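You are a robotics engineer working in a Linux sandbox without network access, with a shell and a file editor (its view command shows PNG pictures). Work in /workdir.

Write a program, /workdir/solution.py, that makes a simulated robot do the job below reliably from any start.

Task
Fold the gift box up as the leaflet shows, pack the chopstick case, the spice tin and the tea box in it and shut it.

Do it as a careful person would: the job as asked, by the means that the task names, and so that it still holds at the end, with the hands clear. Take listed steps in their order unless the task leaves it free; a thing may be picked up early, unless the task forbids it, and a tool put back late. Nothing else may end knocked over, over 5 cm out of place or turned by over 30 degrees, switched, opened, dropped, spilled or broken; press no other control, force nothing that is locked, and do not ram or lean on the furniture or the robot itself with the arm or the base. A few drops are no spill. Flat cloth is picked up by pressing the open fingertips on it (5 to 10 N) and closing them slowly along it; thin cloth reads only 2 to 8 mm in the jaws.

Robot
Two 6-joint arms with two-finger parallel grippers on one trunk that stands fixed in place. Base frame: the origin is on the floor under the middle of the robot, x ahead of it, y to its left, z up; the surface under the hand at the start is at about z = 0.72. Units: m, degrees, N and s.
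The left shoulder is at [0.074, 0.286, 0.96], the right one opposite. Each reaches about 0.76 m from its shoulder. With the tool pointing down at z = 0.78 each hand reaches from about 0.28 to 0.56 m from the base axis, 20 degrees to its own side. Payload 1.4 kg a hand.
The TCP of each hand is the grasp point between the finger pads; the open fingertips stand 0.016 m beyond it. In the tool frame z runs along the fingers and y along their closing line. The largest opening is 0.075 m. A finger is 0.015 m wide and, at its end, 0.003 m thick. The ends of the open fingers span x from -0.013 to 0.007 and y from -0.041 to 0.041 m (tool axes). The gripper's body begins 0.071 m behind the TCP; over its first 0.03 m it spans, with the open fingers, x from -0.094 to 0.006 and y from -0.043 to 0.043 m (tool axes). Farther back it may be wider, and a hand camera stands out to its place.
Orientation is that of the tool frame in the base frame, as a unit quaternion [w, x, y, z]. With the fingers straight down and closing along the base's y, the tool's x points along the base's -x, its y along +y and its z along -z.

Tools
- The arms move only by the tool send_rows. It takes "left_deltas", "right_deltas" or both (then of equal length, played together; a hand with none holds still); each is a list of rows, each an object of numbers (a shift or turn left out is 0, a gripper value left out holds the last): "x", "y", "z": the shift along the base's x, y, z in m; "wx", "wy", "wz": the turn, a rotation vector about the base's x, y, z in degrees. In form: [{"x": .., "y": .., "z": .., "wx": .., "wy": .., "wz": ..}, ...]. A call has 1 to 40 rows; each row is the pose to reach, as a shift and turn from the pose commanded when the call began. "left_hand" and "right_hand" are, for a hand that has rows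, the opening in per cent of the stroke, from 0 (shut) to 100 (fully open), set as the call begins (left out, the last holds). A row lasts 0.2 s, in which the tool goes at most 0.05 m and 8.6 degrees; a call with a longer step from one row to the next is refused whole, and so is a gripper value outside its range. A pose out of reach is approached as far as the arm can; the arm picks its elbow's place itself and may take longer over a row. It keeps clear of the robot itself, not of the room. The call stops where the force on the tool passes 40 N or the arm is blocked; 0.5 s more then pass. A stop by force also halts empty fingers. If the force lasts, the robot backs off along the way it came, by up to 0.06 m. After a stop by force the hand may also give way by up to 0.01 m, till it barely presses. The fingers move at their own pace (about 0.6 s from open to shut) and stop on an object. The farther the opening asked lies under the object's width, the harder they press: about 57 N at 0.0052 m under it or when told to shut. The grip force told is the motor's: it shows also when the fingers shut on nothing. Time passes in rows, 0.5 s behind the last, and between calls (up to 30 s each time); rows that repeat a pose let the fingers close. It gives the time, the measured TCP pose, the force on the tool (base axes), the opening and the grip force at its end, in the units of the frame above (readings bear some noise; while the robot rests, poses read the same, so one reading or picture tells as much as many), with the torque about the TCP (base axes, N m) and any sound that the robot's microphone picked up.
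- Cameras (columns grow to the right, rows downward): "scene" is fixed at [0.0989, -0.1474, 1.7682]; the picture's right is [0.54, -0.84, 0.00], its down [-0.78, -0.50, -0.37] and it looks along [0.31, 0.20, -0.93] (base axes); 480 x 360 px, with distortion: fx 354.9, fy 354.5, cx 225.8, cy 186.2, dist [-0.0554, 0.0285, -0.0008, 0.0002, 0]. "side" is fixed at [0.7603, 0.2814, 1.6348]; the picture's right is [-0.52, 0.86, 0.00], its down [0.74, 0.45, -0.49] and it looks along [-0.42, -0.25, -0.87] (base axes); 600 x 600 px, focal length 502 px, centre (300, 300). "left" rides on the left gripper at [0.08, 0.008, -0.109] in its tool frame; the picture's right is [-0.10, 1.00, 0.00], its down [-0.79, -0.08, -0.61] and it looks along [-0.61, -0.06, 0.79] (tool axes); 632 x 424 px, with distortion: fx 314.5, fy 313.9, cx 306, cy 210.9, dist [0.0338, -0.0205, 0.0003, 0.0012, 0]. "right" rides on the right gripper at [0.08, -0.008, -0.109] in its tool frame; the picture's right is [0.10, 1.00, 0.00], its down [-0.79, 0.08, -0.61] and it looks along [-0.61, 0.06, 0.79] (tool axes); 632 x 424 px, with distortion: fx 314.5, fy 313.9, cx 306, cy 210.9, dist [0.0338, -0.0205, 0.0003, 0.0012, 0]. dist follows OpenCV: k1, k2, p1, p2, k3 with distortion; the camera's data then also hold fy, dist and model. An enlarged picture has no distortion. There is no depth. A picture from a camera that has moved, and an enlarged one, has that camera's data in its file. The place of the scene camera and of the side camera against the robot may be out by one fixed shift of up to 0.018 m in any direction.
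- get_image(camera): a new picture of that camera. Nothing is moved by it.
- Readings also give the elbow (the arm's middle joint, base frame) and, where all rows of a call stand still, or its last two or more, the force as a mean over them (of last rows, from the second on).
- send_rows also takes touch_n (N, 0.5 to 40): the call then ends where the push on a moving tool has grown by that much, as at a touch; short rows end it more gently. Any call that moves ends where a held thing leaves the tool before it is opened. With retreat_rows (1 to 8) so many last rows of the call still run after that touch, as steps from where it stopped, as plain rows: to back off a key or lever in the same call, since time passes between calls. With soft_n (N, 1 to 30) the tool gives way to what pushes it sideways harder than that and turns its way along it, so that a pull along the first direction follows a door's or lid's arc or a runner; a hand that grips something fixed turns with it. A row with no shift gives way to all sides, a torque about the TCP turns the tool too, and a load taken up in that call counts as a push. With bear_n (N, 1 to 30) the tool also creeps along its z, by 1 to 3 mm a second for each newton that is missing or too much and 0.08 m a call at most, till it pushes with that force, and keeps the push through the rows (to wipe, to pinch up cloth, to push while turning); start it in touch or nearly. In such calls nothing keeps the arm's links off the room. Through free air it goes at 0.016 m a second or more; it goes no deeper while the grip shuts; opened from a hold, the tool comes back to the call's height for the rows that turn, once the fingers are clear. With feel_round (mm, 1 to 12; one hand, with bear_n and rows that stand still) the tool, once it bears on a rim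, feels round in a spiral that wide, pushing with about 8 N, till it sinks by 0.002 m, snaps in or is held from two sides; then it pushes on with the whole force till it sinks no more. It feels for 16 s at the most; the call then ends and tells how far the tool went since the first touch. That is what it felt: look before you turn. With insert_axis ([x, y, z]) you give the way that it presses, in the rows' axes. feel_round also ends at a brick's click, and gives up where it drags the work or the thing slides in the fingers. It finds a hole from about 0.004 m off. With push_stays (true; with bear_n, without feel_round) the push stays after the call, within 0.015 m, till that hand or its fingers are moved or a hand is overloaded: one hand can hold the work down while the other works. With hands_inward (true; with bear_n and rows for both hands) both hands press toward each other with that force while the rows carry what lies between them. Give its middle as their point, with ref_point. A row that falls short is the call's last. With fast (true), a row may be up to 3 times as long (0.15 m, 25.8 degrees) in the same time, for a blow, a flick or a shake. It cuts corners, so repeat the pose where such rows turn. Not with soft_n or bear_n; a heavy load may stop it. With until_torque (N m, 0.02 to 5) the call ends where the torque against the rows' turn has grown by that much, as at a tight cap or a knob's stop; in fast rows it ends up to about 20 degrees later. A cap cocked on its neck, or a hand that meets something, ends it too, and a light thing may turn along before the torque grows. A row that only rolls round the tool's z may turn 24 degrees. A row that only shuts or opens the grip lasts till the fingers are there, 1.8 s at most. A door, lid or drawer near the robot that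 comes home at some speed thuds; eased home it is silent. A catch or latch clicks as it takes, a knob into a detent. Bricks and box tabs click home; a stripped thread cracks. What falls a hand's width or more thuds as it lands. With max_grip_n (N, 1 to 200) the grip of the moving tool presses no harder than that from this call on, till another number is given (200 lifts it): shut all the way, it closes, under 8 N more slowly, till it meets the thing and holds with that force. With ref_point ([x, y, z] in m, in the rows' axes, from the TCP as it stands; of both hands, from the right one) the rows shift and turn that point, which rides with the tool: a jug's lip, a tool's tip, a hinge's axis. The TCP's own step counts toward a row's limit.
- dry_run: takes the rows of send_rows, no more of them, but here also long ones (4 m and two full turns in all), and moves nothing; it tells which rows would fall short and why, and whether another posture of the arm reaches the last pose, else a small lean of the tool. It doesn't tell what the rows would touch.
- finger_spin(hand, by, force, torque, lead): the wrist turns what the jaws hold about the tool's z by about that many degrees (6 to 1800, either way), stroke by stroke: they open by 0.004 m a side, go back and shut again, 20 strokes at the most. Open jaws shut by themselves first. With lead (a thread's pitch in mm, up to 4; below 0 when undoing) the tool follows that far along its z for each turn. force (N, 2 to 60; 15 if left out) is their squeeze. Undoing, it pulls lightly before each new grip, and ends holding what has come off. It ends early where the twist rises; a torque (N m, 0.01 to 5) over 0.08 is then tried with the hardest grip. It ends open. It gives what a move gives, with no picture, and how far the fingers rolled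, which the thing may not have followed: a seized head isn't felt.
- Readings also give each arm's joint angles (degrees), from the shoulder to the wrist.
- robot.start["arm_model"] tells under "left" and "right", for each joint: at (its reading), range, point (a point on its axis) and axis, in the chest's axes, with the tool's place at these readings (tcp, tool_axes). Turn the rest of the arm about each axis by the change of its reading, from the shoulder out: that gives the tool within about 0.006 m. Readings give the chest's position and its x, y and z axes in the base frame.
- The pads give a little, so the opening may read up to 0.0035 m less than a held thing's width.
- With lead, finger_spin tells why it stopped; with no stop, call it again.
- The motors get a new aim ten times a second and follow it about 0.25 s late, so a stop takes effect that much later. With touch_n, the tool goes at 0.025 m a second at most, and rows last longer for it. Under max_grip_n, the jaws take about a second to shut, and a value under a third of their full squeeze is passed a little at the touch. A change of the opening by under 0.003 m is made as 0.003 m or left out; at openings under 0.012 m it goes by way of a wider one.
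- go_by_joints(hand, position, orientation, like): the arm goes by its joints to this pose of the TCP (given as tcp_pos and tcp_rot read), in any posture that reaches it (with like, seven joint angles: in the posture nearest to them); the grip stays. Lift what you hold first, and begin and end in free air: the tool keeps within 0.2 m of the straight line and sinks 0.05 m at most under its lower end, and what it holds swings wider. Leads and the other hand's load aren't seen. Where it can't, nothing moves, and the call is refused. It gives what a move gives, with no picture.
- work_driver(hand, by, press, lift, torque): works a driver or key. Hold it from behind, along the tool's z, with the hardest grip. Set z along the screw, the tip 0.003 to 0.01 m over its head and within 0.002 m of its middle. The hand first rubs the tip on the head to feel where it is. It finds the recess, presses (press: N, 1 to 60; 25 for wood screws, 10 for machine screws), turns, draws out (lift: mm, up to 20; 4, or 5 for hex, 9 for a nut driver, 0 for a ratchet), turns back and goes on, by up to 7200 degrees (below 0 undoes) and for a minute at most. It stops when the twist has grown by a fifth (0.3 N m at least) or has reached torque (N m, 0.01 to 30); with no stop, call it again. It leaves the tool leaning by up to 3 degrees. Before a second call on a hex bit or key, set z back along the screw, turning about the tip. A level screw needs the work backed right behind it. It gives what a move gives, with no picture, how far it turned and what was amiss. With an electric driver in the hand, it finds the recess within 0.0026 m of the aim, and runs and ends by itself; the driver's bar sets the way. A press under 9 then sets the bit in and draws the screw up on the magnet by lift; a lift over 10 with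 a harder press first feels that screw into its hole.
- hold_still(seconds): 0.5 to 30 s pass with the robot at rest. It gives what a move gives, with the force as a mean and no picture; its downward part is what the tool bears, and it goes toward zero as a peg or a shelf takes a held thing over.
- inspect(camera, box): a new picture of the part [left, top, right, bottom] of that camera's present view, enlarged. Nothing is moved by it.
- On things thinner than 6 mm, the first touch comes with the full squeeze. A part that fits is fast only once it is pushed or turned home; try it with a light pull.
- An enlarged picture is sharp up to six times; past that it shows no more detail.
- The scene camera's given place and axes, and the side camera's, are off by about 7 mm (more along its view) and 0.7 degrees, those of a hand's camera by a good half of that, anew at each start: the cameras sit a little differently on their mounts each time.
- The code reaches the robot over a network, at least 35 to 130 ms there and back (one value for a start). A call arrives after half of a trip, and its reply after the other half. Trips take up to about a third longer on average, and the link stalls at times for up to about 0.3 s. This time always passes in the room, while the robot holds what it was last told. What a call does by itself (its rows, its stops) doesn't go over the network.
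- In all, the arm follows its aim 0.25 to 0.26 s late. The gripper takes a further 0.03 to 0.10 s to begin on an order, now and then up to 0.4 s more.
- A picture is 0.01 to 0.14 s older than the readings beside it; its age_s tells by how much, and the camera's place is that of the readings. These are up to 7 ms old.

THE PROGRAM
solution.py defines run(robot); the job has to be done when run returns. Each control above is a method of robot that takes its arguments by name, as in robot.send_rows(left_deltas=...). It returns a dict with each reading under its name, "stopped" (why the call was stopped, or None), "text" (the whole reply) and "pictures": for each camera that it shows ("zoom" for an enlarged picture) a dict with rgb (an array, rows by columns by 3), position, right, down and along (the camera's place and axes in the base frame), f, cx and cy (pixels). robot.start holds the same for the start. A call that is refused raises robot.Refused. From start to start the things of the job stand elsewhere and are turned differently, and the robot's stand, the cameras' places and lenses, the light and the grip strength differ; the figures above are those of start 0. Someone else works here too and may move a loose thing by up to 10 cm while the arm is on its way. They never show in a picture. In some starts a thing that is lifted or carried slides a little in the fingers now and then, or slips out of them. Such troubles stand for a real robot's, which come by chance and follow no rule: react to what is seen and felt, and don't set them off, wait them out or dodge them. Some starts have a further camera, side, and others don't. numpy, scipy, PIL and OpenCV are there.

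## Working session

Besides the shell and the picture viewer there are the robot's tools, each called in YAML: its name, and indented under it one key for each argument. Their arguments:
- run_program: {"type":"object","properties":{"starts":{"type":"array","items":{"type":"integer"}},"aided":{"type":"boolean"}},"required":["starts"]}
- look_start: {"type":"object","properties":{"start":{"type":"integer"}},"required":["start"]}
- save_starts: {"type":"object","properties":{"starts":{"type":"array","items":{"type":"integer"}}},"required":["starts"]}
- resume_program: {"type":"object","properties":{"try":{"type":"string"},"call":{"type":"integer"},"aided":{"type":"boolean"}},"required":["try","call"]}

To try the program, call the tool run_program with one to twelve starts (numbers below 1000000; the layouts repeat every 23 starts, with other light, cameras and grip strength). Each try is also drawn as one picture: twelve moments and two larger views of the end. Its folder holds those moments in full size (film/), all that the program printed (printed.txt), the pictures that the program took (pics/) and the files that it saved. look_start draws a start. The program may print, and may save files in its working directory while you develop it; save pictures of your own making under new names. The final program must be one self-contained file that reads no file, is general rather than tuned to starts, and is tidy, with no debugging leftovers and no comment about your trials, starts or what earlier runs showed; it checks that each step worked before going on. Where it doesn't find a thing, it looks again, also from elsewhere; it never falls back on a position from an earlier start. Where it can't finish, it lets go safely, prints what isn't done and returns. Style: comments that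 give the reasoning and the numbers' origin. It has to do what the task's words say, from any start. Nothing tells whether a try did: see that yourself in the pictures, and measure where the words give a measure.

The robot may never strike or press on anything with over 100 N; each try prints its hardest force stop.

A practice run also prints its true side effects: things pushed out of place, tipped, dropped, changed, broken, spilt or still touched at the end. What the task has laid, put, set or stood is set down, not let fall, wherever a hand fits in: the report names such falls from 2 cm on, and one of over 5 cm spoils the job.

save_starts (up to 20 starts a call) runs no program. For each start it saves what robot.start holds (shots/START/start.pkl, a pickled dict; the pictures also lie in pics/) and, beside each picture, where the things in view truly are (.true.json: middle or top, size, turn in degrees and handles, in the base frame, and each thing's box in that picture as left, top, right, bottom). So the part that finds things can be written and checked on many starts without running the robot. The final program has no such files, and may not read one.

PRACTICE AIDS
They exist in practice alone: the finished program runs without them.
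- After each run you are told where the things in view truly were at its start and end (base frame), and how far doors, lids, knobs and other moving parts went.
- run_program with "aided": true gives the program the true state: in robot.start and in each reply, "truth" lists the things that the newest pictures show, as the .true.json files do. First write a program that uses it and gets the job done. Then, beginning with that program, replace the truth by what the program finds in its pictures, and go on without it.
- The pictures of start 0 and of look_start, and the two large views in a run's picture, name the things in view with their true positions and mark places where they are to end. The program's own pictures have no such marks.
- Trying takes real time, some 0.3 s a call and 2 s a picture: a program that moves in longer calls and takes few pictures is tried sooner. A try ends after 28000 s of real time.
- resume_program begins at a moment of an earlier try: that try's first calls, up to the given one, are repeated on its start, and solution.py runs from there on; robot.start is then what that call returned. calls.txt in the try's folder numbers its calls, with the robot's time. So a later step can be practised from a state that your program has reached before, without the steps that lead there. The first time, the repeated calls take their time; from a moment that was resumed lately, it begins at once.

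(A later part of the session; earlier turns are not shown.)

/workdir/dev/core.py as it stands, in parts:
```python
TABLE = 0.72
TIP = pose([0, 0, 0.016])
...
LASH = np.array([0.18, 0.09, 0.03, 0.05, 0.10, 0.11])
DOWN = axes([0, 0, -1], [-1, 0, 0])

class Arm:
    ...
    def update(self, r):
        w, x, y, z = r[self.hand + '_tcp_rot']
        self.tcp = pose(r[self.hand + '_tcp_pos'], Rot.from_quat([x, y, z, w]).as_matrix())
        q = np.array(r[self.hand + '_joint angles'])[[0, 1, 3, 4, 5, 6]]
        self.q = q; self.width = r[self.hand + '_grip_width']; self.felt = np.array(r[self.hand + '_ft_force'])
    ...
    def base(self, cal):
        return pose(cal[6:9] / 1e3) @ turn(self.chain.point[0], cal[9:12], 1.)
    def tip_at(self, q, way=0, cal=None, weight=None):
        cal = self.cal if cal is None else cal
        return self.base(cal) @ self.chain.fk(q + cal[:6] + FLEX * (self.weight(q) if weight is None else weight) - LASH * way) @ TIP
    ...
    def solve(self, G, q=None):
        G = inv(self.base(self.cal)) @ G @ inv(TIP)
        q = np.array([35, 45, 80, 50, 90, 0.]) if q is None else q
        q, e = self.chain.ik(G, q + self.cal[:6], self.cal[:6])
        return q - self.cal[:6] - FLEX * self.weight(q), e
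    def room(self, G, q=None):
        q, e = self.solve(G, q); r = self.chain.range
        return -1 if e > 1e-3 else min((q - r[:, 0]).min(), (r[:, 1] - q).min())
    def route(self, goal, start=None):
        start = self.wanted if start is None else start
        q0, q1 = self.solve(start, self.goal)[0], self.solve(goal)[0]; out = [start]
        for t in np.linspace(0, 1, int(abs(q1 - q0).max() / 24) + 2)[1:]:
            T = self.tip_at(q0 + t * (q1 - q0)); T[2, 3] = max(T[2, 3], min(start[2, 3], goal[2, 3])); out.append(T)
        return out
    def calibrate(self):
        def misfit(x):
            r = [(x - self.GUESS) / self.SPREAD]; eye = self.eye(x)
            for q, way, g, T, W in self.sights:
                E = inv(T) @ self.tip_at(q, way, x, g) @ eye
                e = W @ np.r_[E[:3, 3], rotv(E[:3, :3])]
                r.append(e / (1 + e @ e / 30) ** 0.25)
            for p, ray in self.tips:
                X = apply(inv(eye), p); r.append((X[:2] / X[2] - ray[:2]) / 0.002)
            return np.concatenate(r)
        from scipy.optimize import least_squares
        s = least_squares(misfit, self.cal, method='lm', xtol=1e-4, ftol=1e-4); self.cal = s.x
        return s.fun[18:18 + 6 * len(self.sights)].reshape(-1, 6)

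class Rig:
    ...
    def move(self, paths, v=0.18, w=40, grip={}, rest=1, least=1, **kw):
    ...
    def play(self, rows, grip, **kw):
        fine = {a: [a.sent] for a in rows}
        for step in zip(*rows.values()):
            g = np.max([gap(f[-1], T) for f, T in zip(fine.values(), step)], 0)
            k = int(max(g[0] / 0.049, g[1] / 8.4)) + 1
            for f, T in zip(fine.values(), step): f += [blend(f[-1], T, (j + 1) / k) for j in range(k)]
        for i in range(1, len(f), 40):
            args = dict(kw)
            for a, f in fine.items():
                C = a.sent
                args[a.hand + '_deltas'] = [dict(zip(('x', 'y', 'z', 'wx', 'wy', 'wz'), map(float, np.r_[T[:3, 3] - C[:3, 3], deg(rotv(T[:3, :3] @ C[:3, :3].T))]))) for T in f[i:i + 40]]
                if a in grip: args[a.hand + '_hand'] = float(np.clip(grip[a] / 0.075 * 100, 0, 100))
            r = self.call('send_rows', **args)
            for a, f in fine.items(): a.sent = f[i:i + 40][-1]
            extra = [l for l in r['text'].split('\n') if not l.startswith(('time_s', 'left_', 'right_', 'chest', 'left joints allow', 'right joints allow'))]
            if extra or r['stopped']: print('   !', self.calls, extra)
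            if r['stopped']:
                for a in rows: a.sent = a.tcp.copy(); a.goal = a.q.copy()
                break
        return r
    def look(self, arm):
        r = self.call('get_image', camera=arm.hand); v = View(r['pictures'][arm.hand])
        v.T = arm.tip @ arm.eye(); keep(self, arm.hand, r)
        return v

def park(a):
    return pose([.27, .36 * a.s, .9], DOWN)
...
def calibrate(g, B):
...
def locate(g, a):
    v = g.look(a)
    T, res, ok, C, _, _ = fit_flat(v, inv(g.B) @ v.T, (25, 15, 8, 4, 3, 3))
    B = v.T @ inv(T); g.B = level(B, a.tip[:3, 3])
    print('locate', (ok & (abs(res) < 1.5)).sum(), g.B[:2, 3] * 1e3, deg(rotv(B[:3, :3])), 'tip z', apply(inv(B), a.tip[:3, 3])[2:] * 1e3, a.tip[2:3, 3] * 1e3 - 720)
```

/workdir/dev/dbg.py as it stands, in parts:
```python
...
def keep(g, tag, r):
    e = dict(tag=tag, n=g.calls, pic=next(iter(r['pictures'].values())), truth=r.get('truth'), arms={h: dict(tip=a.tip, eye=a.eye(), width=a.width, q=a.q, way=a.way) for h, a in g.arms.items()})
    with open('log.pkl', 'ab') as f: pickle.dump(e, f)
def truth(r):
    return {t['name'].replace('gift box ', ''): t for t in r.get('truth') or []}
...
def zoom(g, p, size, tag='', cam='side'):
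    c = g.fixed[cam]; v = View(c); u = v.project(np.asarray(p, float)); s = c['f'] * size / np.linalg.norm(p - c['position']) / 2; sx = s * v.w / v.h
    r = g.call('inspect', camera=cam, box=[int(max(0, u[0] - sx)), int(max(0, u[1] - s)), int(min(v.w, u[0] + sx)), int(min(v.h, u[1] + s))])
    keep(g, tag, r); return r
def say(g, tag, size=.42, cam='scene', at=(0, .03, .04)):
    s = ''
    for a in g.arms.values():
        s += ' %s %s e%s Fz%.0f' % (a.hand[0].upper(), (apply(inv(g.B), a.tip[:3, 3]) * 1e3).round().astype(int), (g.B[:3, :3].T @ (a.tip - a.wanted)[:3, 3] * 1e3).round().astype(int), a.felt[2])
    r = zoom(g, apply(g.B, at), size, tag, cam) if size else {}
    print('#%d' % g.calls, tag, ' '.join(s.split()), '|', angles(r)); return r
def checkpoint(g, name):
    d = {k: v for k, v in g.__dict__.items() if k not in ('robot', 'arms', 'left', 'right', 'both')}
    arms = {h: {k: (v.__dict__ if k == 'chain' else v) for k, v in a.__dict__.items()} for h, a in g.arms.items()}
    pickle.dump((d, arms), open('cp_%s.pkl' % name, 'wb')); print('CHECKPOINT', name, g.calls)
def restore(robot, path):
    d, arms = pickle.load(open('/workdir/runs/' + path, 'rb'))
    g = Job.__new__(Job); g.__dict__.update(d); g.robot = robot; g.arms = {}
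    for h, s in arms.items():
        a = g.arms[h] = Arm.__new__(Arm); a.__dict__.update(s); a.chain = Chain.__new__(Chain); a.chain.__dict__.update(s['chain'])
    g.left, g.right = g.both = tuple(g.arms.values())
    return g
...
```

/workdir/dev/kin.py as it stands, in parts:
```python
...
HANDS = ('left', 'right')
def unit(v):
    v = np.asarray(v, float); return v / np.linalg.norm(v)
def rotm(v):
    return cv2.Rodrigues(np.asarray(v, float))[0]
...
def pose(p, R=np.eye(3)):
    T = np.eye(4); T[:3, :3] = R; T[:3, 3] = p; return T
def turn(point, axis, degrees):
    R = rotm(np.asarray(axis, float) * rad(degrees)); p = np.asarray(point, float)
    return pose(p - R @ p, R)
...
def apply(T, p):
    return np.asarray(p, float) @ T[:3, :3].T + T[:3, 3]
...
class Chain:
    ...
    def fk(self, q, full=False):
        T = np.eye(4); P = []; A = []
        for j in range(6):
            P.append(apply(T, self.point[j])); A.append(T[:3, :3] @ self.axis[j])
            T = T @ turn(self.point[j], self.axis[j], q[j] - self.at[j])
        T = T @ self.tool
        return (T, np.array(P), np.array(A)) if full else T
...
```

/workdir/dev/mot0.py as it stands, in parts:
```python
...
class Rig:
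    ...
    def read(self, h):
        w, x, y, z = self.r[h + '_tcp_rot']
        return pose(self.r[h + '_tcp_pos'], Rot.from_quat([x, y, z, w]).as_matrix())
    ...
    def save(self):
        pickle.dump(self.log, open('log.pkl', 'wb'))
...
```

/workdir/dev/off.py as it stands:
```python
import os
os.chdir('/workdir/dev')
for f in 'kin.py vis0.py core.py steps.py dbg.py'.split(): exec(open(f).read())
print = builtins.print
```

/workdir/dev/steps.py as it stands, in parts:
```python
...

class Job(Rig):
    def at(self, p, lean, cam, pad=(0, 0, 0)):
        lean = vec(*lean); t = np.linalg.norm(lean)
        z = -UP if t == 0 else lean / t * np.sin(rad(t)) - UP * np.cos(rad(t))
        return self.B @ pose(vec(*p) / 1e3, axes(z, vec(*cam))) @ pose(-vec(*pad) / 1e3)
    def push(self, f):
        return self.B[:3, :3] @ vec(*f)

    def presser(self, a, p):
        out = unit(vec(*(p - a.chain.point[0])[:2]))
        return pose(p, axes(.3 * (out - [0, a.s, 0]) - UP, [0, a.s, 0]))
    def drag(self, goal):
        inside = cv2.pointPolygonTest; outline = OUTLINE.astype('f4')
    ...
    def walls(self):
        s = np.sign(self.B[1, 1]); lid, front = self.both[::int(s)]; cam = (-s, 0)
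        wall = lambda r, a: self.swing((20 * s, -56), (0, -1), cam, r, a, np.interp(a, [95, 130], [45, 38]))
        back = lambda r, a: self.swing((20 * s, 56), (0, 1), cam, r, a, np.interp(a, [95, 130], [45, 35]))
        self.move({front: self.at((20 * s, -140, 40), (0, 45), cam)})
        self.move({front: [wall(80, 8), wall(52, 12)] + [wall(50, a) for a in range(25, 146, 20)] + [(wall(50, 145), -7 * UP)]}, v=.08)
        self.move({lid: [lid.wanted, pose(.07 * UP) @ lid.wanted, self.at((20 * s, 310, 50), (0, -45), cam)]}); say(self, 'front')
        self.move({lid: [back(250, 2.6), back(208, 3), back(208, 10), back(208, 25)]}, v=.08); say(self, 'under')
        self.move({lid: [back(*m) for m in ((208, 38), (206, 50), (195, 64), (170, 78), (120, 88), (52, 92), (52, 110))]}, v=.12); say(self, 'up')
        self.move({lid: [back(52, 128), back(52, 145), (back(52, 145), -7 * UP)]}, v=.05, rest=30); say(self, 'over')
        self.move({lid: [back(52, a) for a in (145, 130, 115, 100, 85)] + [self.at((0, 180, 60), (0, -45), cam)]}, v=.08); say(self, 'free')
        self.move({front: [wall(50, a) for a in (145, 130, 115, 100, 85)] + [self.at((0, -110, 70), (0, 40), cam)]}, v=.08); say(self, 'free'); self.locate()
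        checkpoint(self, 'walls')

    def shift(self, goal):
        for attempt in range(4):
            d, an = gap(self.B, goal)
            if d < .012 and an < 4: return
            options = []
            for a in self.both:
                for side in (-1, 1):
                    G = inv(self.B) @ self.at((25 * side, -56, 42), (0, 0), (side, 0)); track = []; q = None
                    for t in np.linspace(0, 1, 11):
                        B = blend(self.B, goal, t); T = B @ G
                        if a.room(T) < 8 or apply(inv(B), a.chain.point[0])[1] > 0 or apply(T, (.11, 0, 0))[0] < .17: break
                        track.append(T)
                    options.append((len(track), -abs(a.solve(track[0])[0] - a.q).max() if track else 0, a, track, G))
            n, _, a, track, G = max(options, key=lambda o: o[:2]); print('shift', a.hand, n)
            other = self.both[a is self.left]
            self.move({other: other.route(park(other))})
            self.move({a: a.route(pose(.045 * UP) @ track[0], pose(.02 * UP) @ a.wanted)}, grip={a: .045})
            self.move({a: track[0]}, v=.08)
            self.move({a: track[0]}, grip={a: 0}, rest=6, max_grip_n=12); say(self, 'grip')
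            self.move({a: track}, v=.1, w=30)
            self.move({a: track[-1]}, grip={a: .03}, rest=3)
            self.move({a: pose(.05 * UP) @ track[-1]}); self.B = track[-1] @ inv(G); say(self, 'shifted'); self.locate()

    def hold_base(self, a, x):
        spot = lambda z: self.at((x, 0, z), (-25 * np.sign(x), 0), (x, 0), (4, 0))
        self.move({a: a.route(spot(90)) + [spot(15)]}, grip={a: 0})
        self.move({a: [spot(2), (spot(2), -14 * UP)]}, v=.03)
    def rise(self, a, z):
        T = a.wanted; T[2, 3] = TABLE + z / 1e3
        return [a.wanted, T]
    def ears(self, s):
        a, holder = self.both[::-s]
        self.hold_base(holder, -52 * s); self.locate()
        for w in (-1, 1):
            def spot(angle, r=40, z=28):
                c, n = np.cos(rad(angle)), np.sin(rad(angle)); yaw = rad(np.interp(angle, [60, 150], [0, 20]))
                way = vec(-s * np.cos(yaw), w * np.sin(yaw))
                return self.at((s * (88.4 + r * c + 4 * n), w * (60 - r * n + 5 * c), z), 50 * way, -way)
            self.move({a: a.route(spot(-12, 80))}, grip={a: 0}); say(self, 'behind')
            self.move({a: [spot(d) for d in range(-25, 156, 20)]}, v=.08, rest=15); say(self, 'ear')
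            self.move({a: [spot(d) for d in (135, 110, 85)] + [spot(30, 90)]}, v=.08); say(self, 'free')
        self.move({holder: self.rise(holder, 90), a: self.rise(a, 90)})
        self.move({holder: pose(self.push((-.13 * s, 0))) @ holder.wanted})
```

```bash
cd /workdir/dev
cat > shape.py <<'E'

def mirrored(half):
    return half + [(-x, y) for x, y in half[::-1] if x]
PANELS = {
    'base': (None, (0, 0), mirrored([(90.7, -56), (90.7, 56)])),
    'front wall': ('base', (0, -1), mirrored([(0, -107), (5, -108.2), (9, -111.7), (11, -117.6), (88.4, -117.6), (88.4, -56)])),
    'back wall': ('base', (0, 1), mirrored([(88.4, 56), (88.4, 117.9)])),
    'lid': ('back wall', (0, 1), mirrored([(82.6, 117.9), (82.6, 227.6)])),
    'tuck flap': ('lid', (0, 1), mirrored([(78.6, 227.6), (78.6, 261), (76.9, 269.3), (72.2, 276.4), (65, 281.1), (56.6, 282.8)]))}
for side, s in zip(HANDS, (-1, 1)):
    for name, parent, outline in (
            ('front ear', 'front wall', [(88.4, -115.8), (116, -114), (140, -100.3), (140, -63), (137, -58.7), (88.4, -58.5)]),
            ('back ear', 'back wall', [(88.4, 58.5), (137, 58.7), (140, 63), (140, 100.3), (116, 114), (88.4, 115.8)]),
            ('outer wall', 'base', [(90.7, -56.3), (152.7, -56.6), (152.7, 56.6), (90.7, 56.3)]),
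            ('wall top', side + ' outer wall', [(152.7, -53.7), (157.6, -53.7), (157.6, 53.7), (152.7, 53.7)]),
            ('inner wall', side + ' wall top', [(157.6, -53.7), (218, -50.5), (218, 50.5), (157.6, 53.7)]),
            ('lid wing', 'lid', [(82.6, 119.5), (95, 122.3), (102.8, 126.4), (109.6, 131.5), (117.5, 139.4), (131, 157), (136, 166), (136, 203), (82.6, 222)])):
        PANELS[side + ' ' + name] = (parent, (s, 0), [(s * x, y) for x, y in outline][::s])

class Box:
    def __init__(self, T, angle=None):
        self.T = T; self.angle = dict(angle or dict.fromkeys(PANELS, 0.))
    def frames(self):
        frames = {None: self.T}
        for name, (parent, out, outline) in PANELS.items():
            hinge = vec(*out) * min(np.dot(outline, out)) + .8 * UP
            frames[name] = frames[parent] @ turn(hinge / 1e3, (out[1], -out[0], 0), self.angle[name])
        return frames
    def cloud(self):
        frames = self.frames(); points = []
        for name, (_, _, outline) in PANELS.items():
            low, high = np.min(outline, 0), np.max(outline, 0)
            x, y = np.meshgrid(*[np.linspace(a, b, int((b - a) / 10) + 2) for a, b in zip(low, high)])
            points.append(apply(frames[name], np.c_[x.ravel(), y.ravel(), 0 * x.ravel()] / 1e3))
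        return np.vstack(points)
E
python3 - <<'E'
s=open('kin.py').read()
s=s.replace("def unit(v):","""import heapq
from scipy.spatial import cKDTree
UP = np.array([0, 0, 1.])
class Failed(Exception): pass
def vec(*v):
    return np.array(v + (0,) * (3 - len(v)), float)
def unit(v):""")
open('kin.py','w').write(s)
s=open('core.py').read()
a=s.index("    def route("); b=s.index("    def calibrate(self):")
s=s[:a]+'''    def balls(self, q, width):
        T, P, _ = self.chain.fk(q + self.cal[:6], True); base = self.base(self.cal); w = width * 500
        hand = [(x, s * y, z, r) for s in (-1, 1) for x, y, z, r in (
            (-2, w + 1, -7, 8), (-9, w + 2, -24, 14), (-8, w + 6, -48, 15), (-36, w + 6, -50, 16), (-55, w + 8, -66, 18), (-12, w + 8, -68, 18),
            (-14, 25 + w / 2, -88, 22), (-44, 25 + w / 2, -88, 22), (-74, 25 + w / 2, -88, 22))]
        hand = np.array(hand + [(-44, 0, -120, 32), (-44, 0, -160, 34), (5, 0, -138, 14), (30, 0, -138, 14), (55, 0, -138, 14), (85, 0, -132, 26)]) / 1e3
        links = [P[4], (P[3] + P[4]) / 2] + [P[3] + t * (P[2] - P[3]) for t in np.linspace(0, 1, 6)]
        return np.vstack([apply(base @ T @ TIP, hand[:, :3]), apply(base, links)]), np.r_[hand[:, 3], [.04] * 8]
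'''+s[b:]
s=s.replace("    def look(self, arm):",'''    def gauge(self, a, width):
        other = self.both[a is self.left]; others, sizes = other.balls(other.q, other.width)
        things = cKDTree(self.cloud())
        def clearance(q):
            P, r = a.balls(q, width)
            bar = np.maximum(abs(P - apply(a.base(a.cal), (0, 0, .855))) - (.18, .42, .035), 0)
            return np.array([(things.query(P)[0] - r).min(), (P[:, 2] - r).min() - TABLE, (np.linalg.norm(bar, axis=1) - r).min() - .005,
                             (np.linalg.norm(P[12:, None] - others, axis=2) - r[12:, None] - sizes).min() - .02])
        return clearance
    def reach(self, a, goal, width=None, v=.2):
        clearance = self.gauge(a, max(a.width, width or 0))
        if a.room(goal) < 0: raise Failed('the %s hand cannot reach' % a.hand)
        ends = np.array([a.goal, a.solve(goal)[0]]); rng = np.random.default_rng(0)
        need = np.minimum(np.minimum(*map(clearance, ends)) - .002, .018)
        stops = [pose(d * UP) @ T @ pose(-e * UP) for T in (a.wanted, goal) for d, e in ((.04, 0), (.09, 0), (0, .05), (.05, .05))]
        nodes = [*ends] + [a.solve(T)[0] for T in stops + [park(a)]]
        for _ in range(60):
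            i, j = rng.integers(11, size=2)
            nodes.append(np.clip(nodes[i] + rng.uniform() * (nodes[j] - nodes[i]) + rng.normal(0, (14, 12, 12, 20, 20, 35)), *(a.chain.range + (4, -4)).T))
        heap, seen = [(0, 0, [ends[0]])], set()
        while heap:
            cost, i, path = heapq.heappop(heap)
            if i in seen: continue
            leg = np.linspace(path[-1], nodes[i], int(abs((nodes[i] - path[-1]) * SWEEP).max() / 2) + 2)[1:]
            if not all((clearance(q) >= need).all() for q in leg[::-1]): continue
            seen.add(i); path = path + [*leg[::-3][::-1]]
            if i == 1: return self.move({a: [a.tip_at(q) for q in path[2:-1]] + [goal]}, v=v, grip={} if width is None else {a: width})
            for j, q in enumerate(nodes):
                if j not in seen: heapq.heappush(heap, (cost + np.linalg.norm((q - nodes[i]) * SWEEP) + 3 + 1e-6 * i, j, path))
        raise Failed('the %s hand finds no free way' % a.hand)
    def look(self, arm):''')
s=s.replace("DOWN = axes","SWEEP = np.array([1, 1, .8, .6, .5, .75])\nDOWN = axes")
s=s.replace("""            extra = [l for l in r['text'].split('\\n') if not l.startswith(('time_s', 'left_', 'right_', 'chest', 'left joints allow', 'right joints allow'))]""","""            extra = [l for l in r['text'].split('\\n') if not l.startswith(('time_s', 'left_', 'right_', 'chest', 'left joints allow', 'right joints allow', 'stops so far'))]""")
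s=s.replace("""a.goal = a.q.copy()
                break""","""a.goal = a.q.copy()
                raise Failed(r['stopped'])
            if 'out of reach' in r['text']: raise Failed('short')""")
open('core.py','w').write(s)
s=open('steps.py').read()
s=s[s.index("class Job"):].replace("class Job(Rig):\n",'''
class Job(Rig):
    def cloud(self):
        return Box(self.B, self.angle).cloud()
''')
s=s.replace("""self.move({other: other.route(park(other))})
            self.move({a: a.route(pose(.045 * UP) @ track[0], pose(.02 * UP) @ a.wanted)}, grip={a: .045})""","""self.reach(other, park(other)); self.reach(a, pose(.045 * UP) @ track[0], .045)""")
s=s.replace("self.move({a: a.route(spot(90)) + [spot(15)]}, grip={a: 0})\n        self.move({a: [spot(2),","self.reach(a, spot(80), 0); self.move({a: spot(12)})\n        self.move({a: [spot(2),")
s=s.replace("self.move({a: a.route(spot(-12, 80))}, grip={a: 0})","self.reach(a, spot(-20, 80), 0)")
s=s.replace("""say(self, 'free')
        self.move({holder: self.rise(holder, 90), a: self.rise(a, 90)})
        self.move({holder: pose(self.push((-.13 * s, 0))) @ holder.wanted})""","""say(self, 'free')
        self.move({holder: self.rise(holder, 80)}); self.reach(holder, park(holder))""")
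open('steps.py','w').write(s)
s=open('dbg.py').read()
s=s.replace("    keep(g, tag, r); return r\ndef say","    g.angle.update({n: t['now'] for n, t in truth(r).items() if 'now' in t}); keep(g, tag, r); return r\ndef say")
s=s.replace("g.__dict__.update(d); g.robot","g.angle = dict.fromkeys(PANELS, 0.); g.__dict__.update(d); g.robot")
s+='''def guarded(f):
    def run(robot):
        try: f(robot)
        except Exception:
            import traceback; print(traceback.format_exc()[-700:])
    return run
'''
open('dbg.py','w').write(s)
E
sed -i 's/kin.py vis0.py/kin.py shape.py vis0.py/' off.py
cat > b <<'E'
#!/bin/bash
cd /workdir/dev; ./build.sh kin.py shape.py vis0.py core.py steps.py dbg.py ${1:-e7.py}; python3 -c "
from PIL import Image; Image.new('RGB',(8,8)).save('t.png')"
E
chmod +x b; cat > e7.py <<'E'
Job.locate = true_locate
@guarded
def run(robot):
    g = restore(robot, '036_start4/cp_walls.pkl'); g.locate()
    g.shift(pose([.37, 0, TABLE], rotm(-np.pi / 2 * UP)))
    for a in g.both: g.reach(a, park(a))
    checkpoint(g, 'away')
    g.ears(-1); g.ears(1); checkpoint(g, 'ears')
E
./b; sed -i 's/"\$@"; true/"$@" 2>\/dev\/null; true/' last
```

```text
(no output)
```

resume_program:
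  try: "036_start4"
  call: 101
  aided: true

```text
start 4: the program ran to its end; ended at 277 s after 59 calls; force stops 0; side effects: none; picture: runs/038_start4/film.png
truly, at the start (base frame, m): gift box middle [0.332, 0.069, 0.721], turned -90.0 degrees; chopstick case middle [0.431, 0.337, 0.728], turned 170.0 degrees; gift box inside top [0.336, 0.069, 0.722], turned -90.0 degrees; spice tin middle [0.288, -0.252, 0.729], turned 9.0 degrees; tea box middle [0.471, -0.228, 0.729], turned 17.0 degrees; gift box right inner wall middle [0.332, -0.119, 0.721], turned to 0.0 degrees (shut 90.0, open 0.0); gift box right wall top middle [0.332, -0.087, 0.721], turned to 0.0 degrees (shut 90.0, open 0.0); gift box right outer wall middle [0.332, -0.053, 0.721], turned to -0.0 degrees (shut 90.0, open 0.0); gift box left outer wall middle [0.333, 0.191, 0.721], turned to -0.0 degrees (shut 90.0, open 0.0); gift box left back ear middle [0.418, 0.182, 0.721], turned to 0.0 degrees (shut 90.0, open 0.0); gift box back wall middle [0.419, 0.068, 0.721], turned to -0.0 degrees (shut 90.0, open 0.0); gift box right front ear middle [0.247, -0.044, 0.721], turned to -0.0 degrees (shut 90.0, open 0.0); gift box left wall top middle [0.333, 0.224, 0.721], turned to 0.0 degrees (shut 90.0, open 0.0); gift box right back ear middle [0.417, -0.045, 0.721], turned to 0.0 degrees (shut 90.0, open 0.0); gift box left front ear middle [0.247, 0.182, 0.721], turned to -0.0 degrees (shut 90.0, open 0.0); gift box front wall middle [0.246, 0.069, 0.721], turned to 0.0 degrees (shut 90.0, open 0.0)
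truly, at the end (base frame, m): gift box middle [0.397, -0.001, 0.721], turned -86.0 degrees; chopstick case middle [0.431, 0.337, 0.728], turned 170.0 degrees; gift box inside top [0.401, -0.001, 0.722], turned -86.0 degrees; spice tin middle [0.288, -0.252, 0.729], turned 9.0 degrees; tea box middle [0.406, -0.275, 0.729], turned 75.0 degrees; gift box right inner wall middle [0.409, -0.189, 0.722], turned to 0.2 degrees (shut 90.0, open 0.0); gift box right wall top middle [0.407, -0.156, 0.721], turned to 1.1 degrees (shut 90.0, open 0.0); gift box right front ear middle [0.347, -0.117, 0.75], turned to 1.5 degrees (shut 90.0, open 0.0); gift box right outer wall middle [0.405, -0.123, 0.721], turned to 0.0 degrees (shut 90.0, open 0.0); gift box right back ear middle [0.469, -0.11, 0.749], turned to -1.0 degrees (shut 90.0, open 0.0); gift box right lid wing middle [0.498, -0.101, 0.832], turned to -1.2 degrees (shut 90.0, open 0.0); gift box front wall middle [0.34, -0.004, 0.752], turned to 86.7 degrees (shut 90.0, open 0.0); gift box back wall middle [0.462, 0.003, 0.751], turned to 74.1 degrees (shut 90.0, open 0.0); gift box lid middle [0.491, 0.005, 0.832], turned to -6.0 degrees (shut 90.0, open 0.0); gift box tuck flap middle [0.511, 0.006, 0.91], turned to 22.0 degrees (shut 90.0, open 0.0); gift box left inner wall middle [0.386, 0.187, 0.722], turned to 0.0 degrees (shut 90.0, open 0.0)
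truly, parts that move: gift box right inner wall turns from 90 (shut) to 0 (open) degrees: 0 at the start, 0 to 0.2 on the way, 0.2 at the end; gift box right wall top turns from 90 (shut) to 0 (open) degrees: 0 at the start, -0.1 to 1.1 on the way, 1.1 at the end; gift box right outer wall turns from 90 (shut) to 0 (open) degrees: -0 at the start, -0.6 to 0.6 on the way, 0 at the end; gift box left outer wall turns from 90 (shut) to 0 (open) degrees: -0 at the start, -0 to 0.3 on the way, 0.3 at the end; gift box left back ear turns from 90 (shut) to 0 (open) degrees: 0 at the start, -1 to 0 on the way, -1 at the end; gift box back wall turns from 90 (shut) to 0 (open) degrees: -0 at the start, -0 to 77.2 on the way, 74.1 at the end; gift box right front ear turns from 90 (shut) to 0 (open) degrees: -0 at the start, -0.7 to 10.5 on the way, 1.5 at the end; gift box left wall top turns from 90 (shut) to 0 (open) degrees: 0 at the start, 0 to 1.2 on the way, 1.1 at the end
```

```bash
cd /workdir; dev/last 4 400 behind ear free | cut -c1-250
```

```text
038_start4
#102 locate bw=77 fw=87 lbe=-1 lfe=-1 lid=-6 rbe=-1 rfe=-1 rlw=-1 tf=22 | box 396 -24 -1 tilt 0
shift right 8
#107 grip L [-135 382 182] e[0 1 2] Fz2 R [-26 -56 44] e[-1 1 2] Fz1 | bw=77 fw=87 lbe=-1 lfe=-1 lid=-6 rfe=-1 | box 396 -24 -1 tilt 0
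#111 shifted L [-377 68 182] e[-1 0 2] Fz1 R [-25 -54 97] e[0 2 5] Fz-2 | bw=76 fw=87 lbe=-1 lfe=-1 lid=-6 rfe=-1 tf=22 | box 382 -5 -63 tilt 0
#112 locate bw=76 fw=87 lbe=-1 lfe=-1 lid=-6 rfe=-1 tf=22 | box 382 -5 -63 tilt 0
shift left 11
#117 grip L [-26 -57 41] e[-1 -1 -1] Fz-0 R [ 265 -263 180] e[ 1 -2 0] Fz1 | bw=76 fw=87 lbe=-1 lfe=-1 lid=-6 rfe=-1 | box 382 -5 -63 tilt 0
#121 shifted L [-22 -53 97] e[3 3 5] Fz-2 R [ 361 -102 181] e[ 1 -1 1] Fz1 | bw=76 fw=87 lbe=-1 lid=-6 rfe=-1 rlw=-1 tf=22 | box 371 -3 -90 tilt 0
#122 locate bw=76 fw=87 lbe=-1 lid=-6 rfe=-1 rlw=-1 tf=22 | box 371 -3 -90 tilt 0
CHECKPOINT away 124
#128 locate bw=76 fw=87 lfe=-1 lid=-6 rbe=-1 rfe=-1 rlw=-1 | box 371 -3 -90 tilt 0
#130 behind L [-162 -94 26] e[ 0 -2 -2] Fz2 R [50 -2 1] e[ 2 -2 -3] Fz15 | bw=76 fw=87 lfe=-1 rbe=-1 rfe=-1 | box 371 -3 -90 tilt 0
#132 ear L [-54 -39 28] e[ 0 -1 0] Fz2 R [52 0 1] e[ 3 0 -3] Fz17 | bw=75 fw=118 lbe=-1 lwt=1 rbe=-1 rfe=-1 row=1 | box 379 -8 -95 tilt 0
#134 free L [-166 -20 30] e[ 2 -1 2] Fz-4 R [51 1 1] e[ 3 1 -3] Fz17 | bw=75 fw=87 lbe=-1 lfe=2 lwt=1 rbe=-1 rfe=-1 | box 381 -7 -96 tilt 0
#136 behind L [-164 94 28] e[-1 2 -1] Fz2 R [51 1 1] e[ 3 1 -3] Fz17 | bw=75 fw=87 lbe=-1 lwt=1 rbe=-1 rfe=-1 | box 381 -7 -96 tilt 0
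#138 ear L [-54 40 27] e[ 0 1 -1] Fz1 R [51 1 1] e[ 3 1 -3] Fz17 | bw=75 fw=87 lbe=-1 lfe=2 lwt=1 rbe=-1 rfe=-1 | box 381 -7 -96 tilt 0
#140 free L [-169 21 28] e[-1 2 0] Fz2 R [51 1 1] e[ 3 1 -3] Fz16 | bw=75 fw=87 lbe=-1 lfe=2 lwt=1 rbe=-1 rfe=-1 | box 381 -7 -96 tilt 0
#146 locate bw=75 fw=87 lbe=-1 lfe=2 lwt=1 lid=-6 rfe=-1 | box 381 -7 -96 tilt 0
#148 behind L [-53 -16 2] e[-2 -2 -1] Fz20 R [164 -95 27] e[ 1 -3 -1] Fz3 | bw=75 fw=87 lbe=-1 lfe=2 lwt=1 rfe=-1 | box 381 -7 -96 tilt 0
#150 ear L [-57 -11 2] e[-6 3 -1] Fz19 R [ 58 -44 26] e[ 4 -6 -2] Fz2 | bw=74 fw=102 lbe=-1 lfe=2 lwt=1 rbe=-1 rfe=10 row=-1 rwt=1 | box 397 -1 -86 tilt 0
#152 free L [-57 -11 3] e[-5 4 -1] Fz19 R [168 -21 28] e[ 0 -1 0] Fz-4 | bw=74 fw=87 lbe=-1 lfe=2 lwt=1 rfe=2 rwt=1 | box 397 -1 -86 tilt 0
#154 behind L [-57 -11 3] e[-5 4 -1] Fz18 R [162 90 28] e[ 0 -2 0] Fz2 | bw=74 fw=87 lbe=-1 lfe=2 lwt=1 rbe=-1 rlw=-1 rwt=1 | box 397 -1 -86 tilt 0
#156 ear L [-57 -11 3] e[-5 4 -1] Fz19 R [54 41 30] e[0 2 2] Fz2 | bw=74 fw=87 lbe=-1 lfe=2 lwt=1 rbe=-1 rfe=2 rlw=-1 rwt=1 | box 397 -1 -86 tilt 0
#158 free L [-57 -11 3] e[-5 4 -1] Fz18 R [168 19 29] e[0 0 1] Fz2 | bw=74 fw=87 lbe=-1 lfe=2 lwt=1 rbe=-1 rfe=2 rwt=1 | box 397 -1 -86 tilt 0
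CHECKPOINT ears 160
```

View /workdir/dev/t.png

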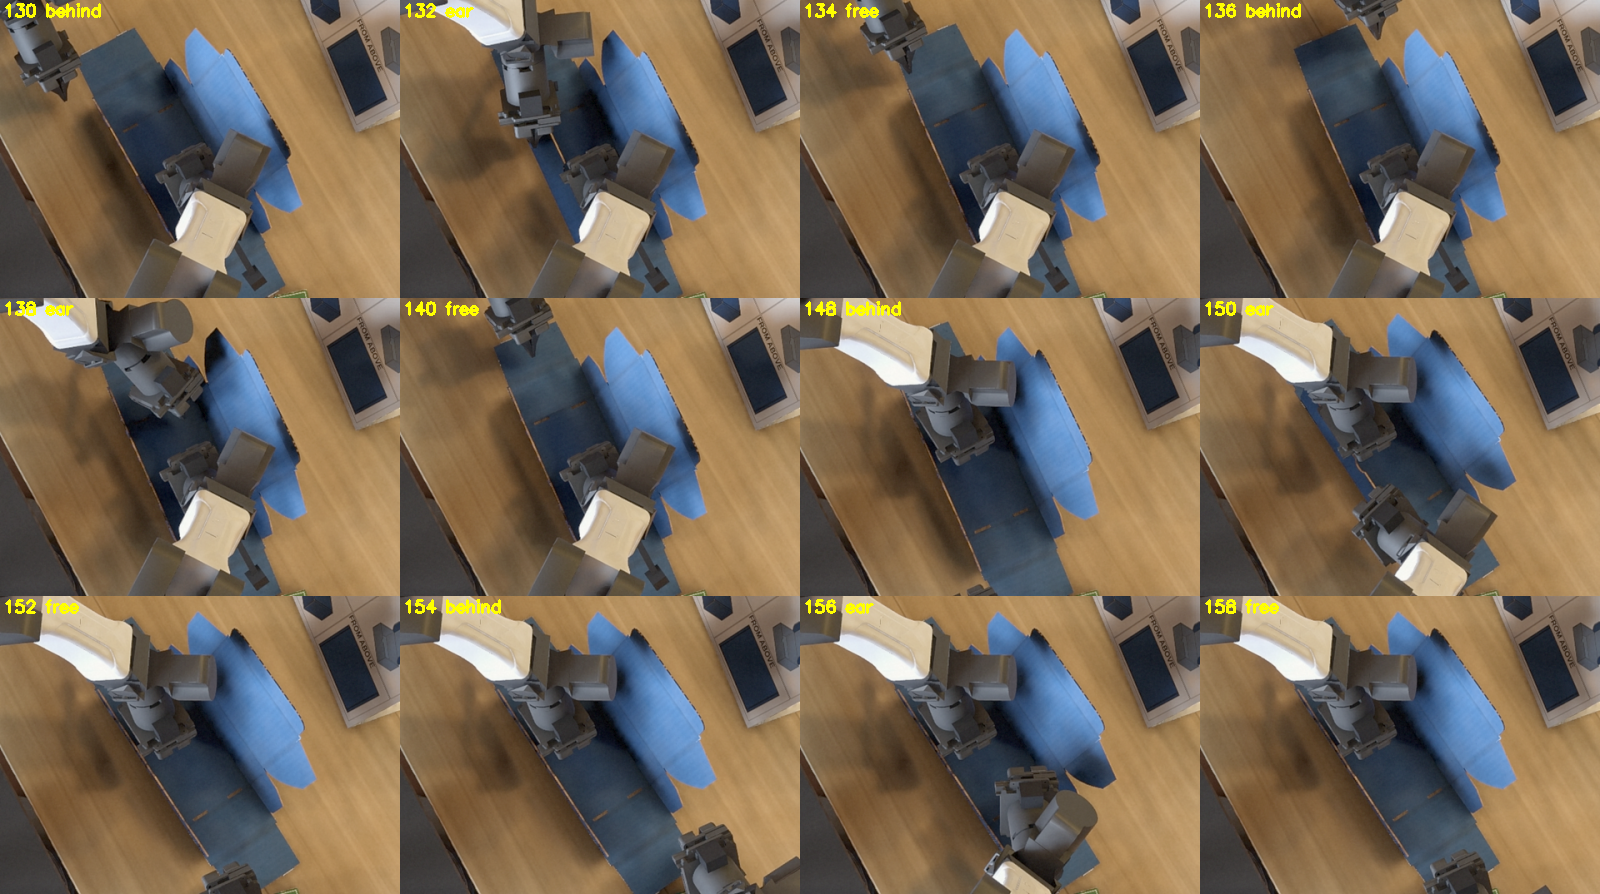

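```bash
cd /workdir/dev; sed -i 's/self.reach(a, spot(80), 0); self.move({a: spot(12)})/self.reach(a, spot(80), .052); self.move({a: spot(12)})/; s/def spot(angle, r=40, z=28)/def spot(angle, r=40, z=21)/' steps.py; cat > e7.py <<'E'
Job.locate = true_locate
@guarded
def run(robot):
    g = restore(robot, '038_start4/cp_away.pkl')
    g.ears(-1); g.ears(1); checkpoint(g, 'ears')
E
./b
```

```text
(no output)
```

resume_program:
  try: "038_start4"
  call: 124
  aided: true

```text
start 4: the program ran to its end; ended at 278 s after 36 calls; force stops 0; side effects: none; picture: runs/039_start4/film.png
truly, at the start (base frame, m): gift box middle [0.332, 0.069, 0.721], turned -90.0 degrees; chopstick case middle [0.431, 0.337, 0.728], turned 170.0 degrees; gift box inside top [0.336, 0.069, 0.722], turned -90.0 degrees; spice tin middle [0.288, -0.252, 0.729], turned 9.0 degrees; tea box middle [0.471, -0.228, 0.729], turned 17.0 degrees; gift box right inner wall middle [0.332, -0.119, 0.721], turned to 0.0 degrees (shut 90.0, open 0.0); gift box right wall top middle [0.332, -0.087, 0.721], turned to 0.0 degrees (shut 90.0, open 0.0); gift box right outer wall middle [0.332, -0.053, 0.721], turned to -0.0 degrees (shut 90.0, open 0.0); gift box left outer wall middle [0.333, 0.191, 0.721], turned to -0.0 degrees (shut 90.0, open 0.0); gift box left back ear middle [0.418, 0.182, 0.721], turned to 0.0 degrees (shut 90.0, open 0.0); gift box back wall middle [0.419, 0.068, 0.721], turned to -0.0 degrees (shut 90.0, open 0.0); gift box right front ear middle [0.247, -0.044, 0.721], turned to -0.0 degrees (shut 90.0, open 0.0); gift box left wall top middle [0.333, 0.224, 0.721], turned to 0.0 degrees (shut 90.0, open 0.0); gift box right back ear middle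 [0.417, -0.045, 0.721], turned to 0.0 degrees (shut 90.0, open 0.0); gift box left front ear middle [0.247, 0.182, 0.721], turned to -0.0 degrees (shut 90.0, open 0.0); gift box front wall middle [0.246, 0.069, 0.721], turned to 0.0 degrees (shut 90.0, open 0.0)
truly, at the end (base frame, m): gift box middle [0.374, -0.004, 0.721], turned -91.0 degrees; chopstick case middle [0.431, 0.337, 0.728], turned 170.0 degrees; gift box inside top [0.378, -0.004, 0.722], turned -91.0 degrees; spice tin middle [0.288, -0.252, 0.729], turned 9.0 degrees; tea box middle [0.407, -0.271, 0.729], turned 72.0 degrees; gift box right inner wall middle [0.371, -0.192, 0.722], turned to 0.2 degrees (shut 90.0, open 0.0); gift box right wall top middle [0.372, -0.159, 0.721], turned to 0.1 degrees (shut 90.0, open 0.0); gift box right outer wall middle [0.372, -0.126, 0.721], turned to 0.2 degrees (shut 90.0, open 0.0); gift box right back ear middle [0.434, -0.118, 0.75], turned to 0.3 degrees (shut 90.0, open 0.0); gift box right front ear middle [0.334, -0.093, 0.755], turned to 85.7 degrees (shut 90.0, open 0.0); gift box right lid wing middle [0.457, -0.111, 0.835], turned to 1.5 degrees (shut 90.0, open 0.0); gift box back wall middle [0.436, -0.005, 0.751], turned to 78.6 degrees (shut 90.0, open 0.0); gift box front wall middle [0.311, -0.003, 0.751], turned to 76.5 degrees (shut 90.0, open 0.0); gift box lid middle [0.459, -0.005, 0.834], turned to -6.1 degrees (shut 90.0, open 0.0); gift box tuck flap middle [0.473, -0.005, 0.914], turned to 21.7 degrees (shut 90.0, open 0.0); gift box left front ear middle [0.337, 0.087, 0.755], turned to 85.7 degrees (shut 90.0, open 0.0)
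truly, parts that move: gift box right inner wall turns from 90 (shut) to 0 (open) degrees: 0 at the start, 0 to 0.2 on the way, 0.2 at the end; gift box right wall top turns from 90 (shut) to 0 (open) degrees: 0 at the start, -0.1 to 0.1 on the way, 0.1 at the end; gift box right outer wall turns from 90 (shut) to 0 (open) degrees: -0 at the start, -0 to 0.2 on the way, 0.2 at the end; gift box left outer wall turns from 90 (shut) to 0 (open) degrees: -0 at the start, -0 to 0.2 on the way, 0.1 at the end; gift box left back ear turns from 90 (shut) to 0 (open) degrees: 0 at the start, -1 to 36.3 on the way, 36.3 at the end; gift box back wall turns from 90 (shut) to 0 (open) degrees: -0 at the start, -0 to 78.6 on the way, 78.6 at the end; gift box right front ear turns from 90 (shut) to 0 (open) degrees: -0 at the start, -0.7 to 152.1 on the way, 85.7 at the end; gift box left wall top turns from 90 (shut) to 0 (open) degrees: 0 at the start, 0 to 0.1 on the way, 0.1 at the end
```

```bash
cd /workdir; dev/last 4 400 ear free | cut -c1-250
```

```text
039_start4
#128 locate bw=76 fw=87 lfe=-1 lid=-6 rbe=-1 rfe=-1 rlw=-1 | box 371 -3 -90 tilt 0
#130 behind L [-163 -94 19] e[-1 -2 -2] Fz3 R [49 -3 1] e[ 1 -3 -3] Fz16 | bw=76 fw=87 lfe=-1 rbe=-1 rfe=-1 | box 371 -3 -90 tilt 0
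#132 ear L [-53 -35 21] e[1 3 0] Fz2 R [50 -3 1] e[ 1 -2 -3] Fz16 | bw=76 fw=76 lbe=-1 lfe=152 rbe=-1 rfe=-1 | box 371 -3 -90 tilt 0
#134 free L [-169 -20 21] e[ 0 -1 0] Fz-2 R [50 -3 1] e[ 1 -3 -3] Fz18 | bw=76 fw=76 lbe=-1 lfe=86 rbe=-1 rfe=-1 | box 371 -3 -90 tilt 0
#136 behind L [-162 93 20] e[ 0 1 -1] Fz2 R [50 -3 1] e[ 1 -3 -3] Fz17 | bw=76 fw=76 lbe=-1 rbe=-1 rfe=-1 | box 371 -3 -90 tilt 0
#138 ear L [-54 39 20] e[-1 0 -1] Fz3 R [50 -2 1] e[ 1 -1 -3] Fz17 | bw=78 fw=76 lbe=36 lfe=86 llw=12 rbe=-1 rfe=-1 | box 373 -4 -91 tilt 0
#140 free L [-169 22 21] e[-1 3 0] Fz1 R [50 -2 1] e[ 1 -1 -3] Fz17 | bw=78 fw=76 lbe=36 lfe=86 rbe=-1 rfe=-1 | box 373 -4 -91 tilt 0
#146 locate bw=78 fw=76 lbe=36 lfe=86 llw=12 lid=-7 rfe=-1 | box 373 -4 -91 tilt 0
#148 behind L [-53 -3 3] e[-4 0 -1] Fz20 R [164 -96 20] e[ 1 -3 -1] Fz3 | bw=78 fw=76 lbe=36 lfe=86 rfe=-1 | box 373 -4 -91 tilt 0
#150 ear L [-53 -3 3] e[-3 0 -1] Fz20 R [ 54 -37 22] e[0 2 1] Fz3 | bw=78 fw=76 lbe=36 lfe=86 rbe=-1 rfe=152 | box 373 -4 -91 tilt 0
#152 free L [-52 -3 3] e[-3 0 -1] Fz20 R [169 -21 21] e[ 0 -1 0] Fz-4 | bw=78 fw=76 lbe=36 lfe=86 rbe=-1 rfe=86 | box 373 -4 -91 tilt 0
#154 behind L [-52 -3 3] e[-3 0 -1] Fz20 R [164 92 22] e[1 0 1] Fz2 | bw=78 fw=76 lbe=36 lfe=86 rbe=-1 rlw=-1 | box 373 -4 -91 tilt 0
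#156 ear L [-53 -2 3] e[-3 0 -1] Fz20 R [54 39 22] e[0 1 2] Fz2 | bw=79 fw=76 lbe=36 lfe=86 rfe=86 rlw=2 | box 374 -4 -91 tilt 0
#158 free L [-53 -3 2] e[-4 -1 -1] Fz20 R [169 20 22] e[1 0 1] Fz2 | bw=79 fw=76 lbe=36 lfe=86 rfe=86 | box 374 -4 -91 tilt 0
CHECKPOINT ears 160
```

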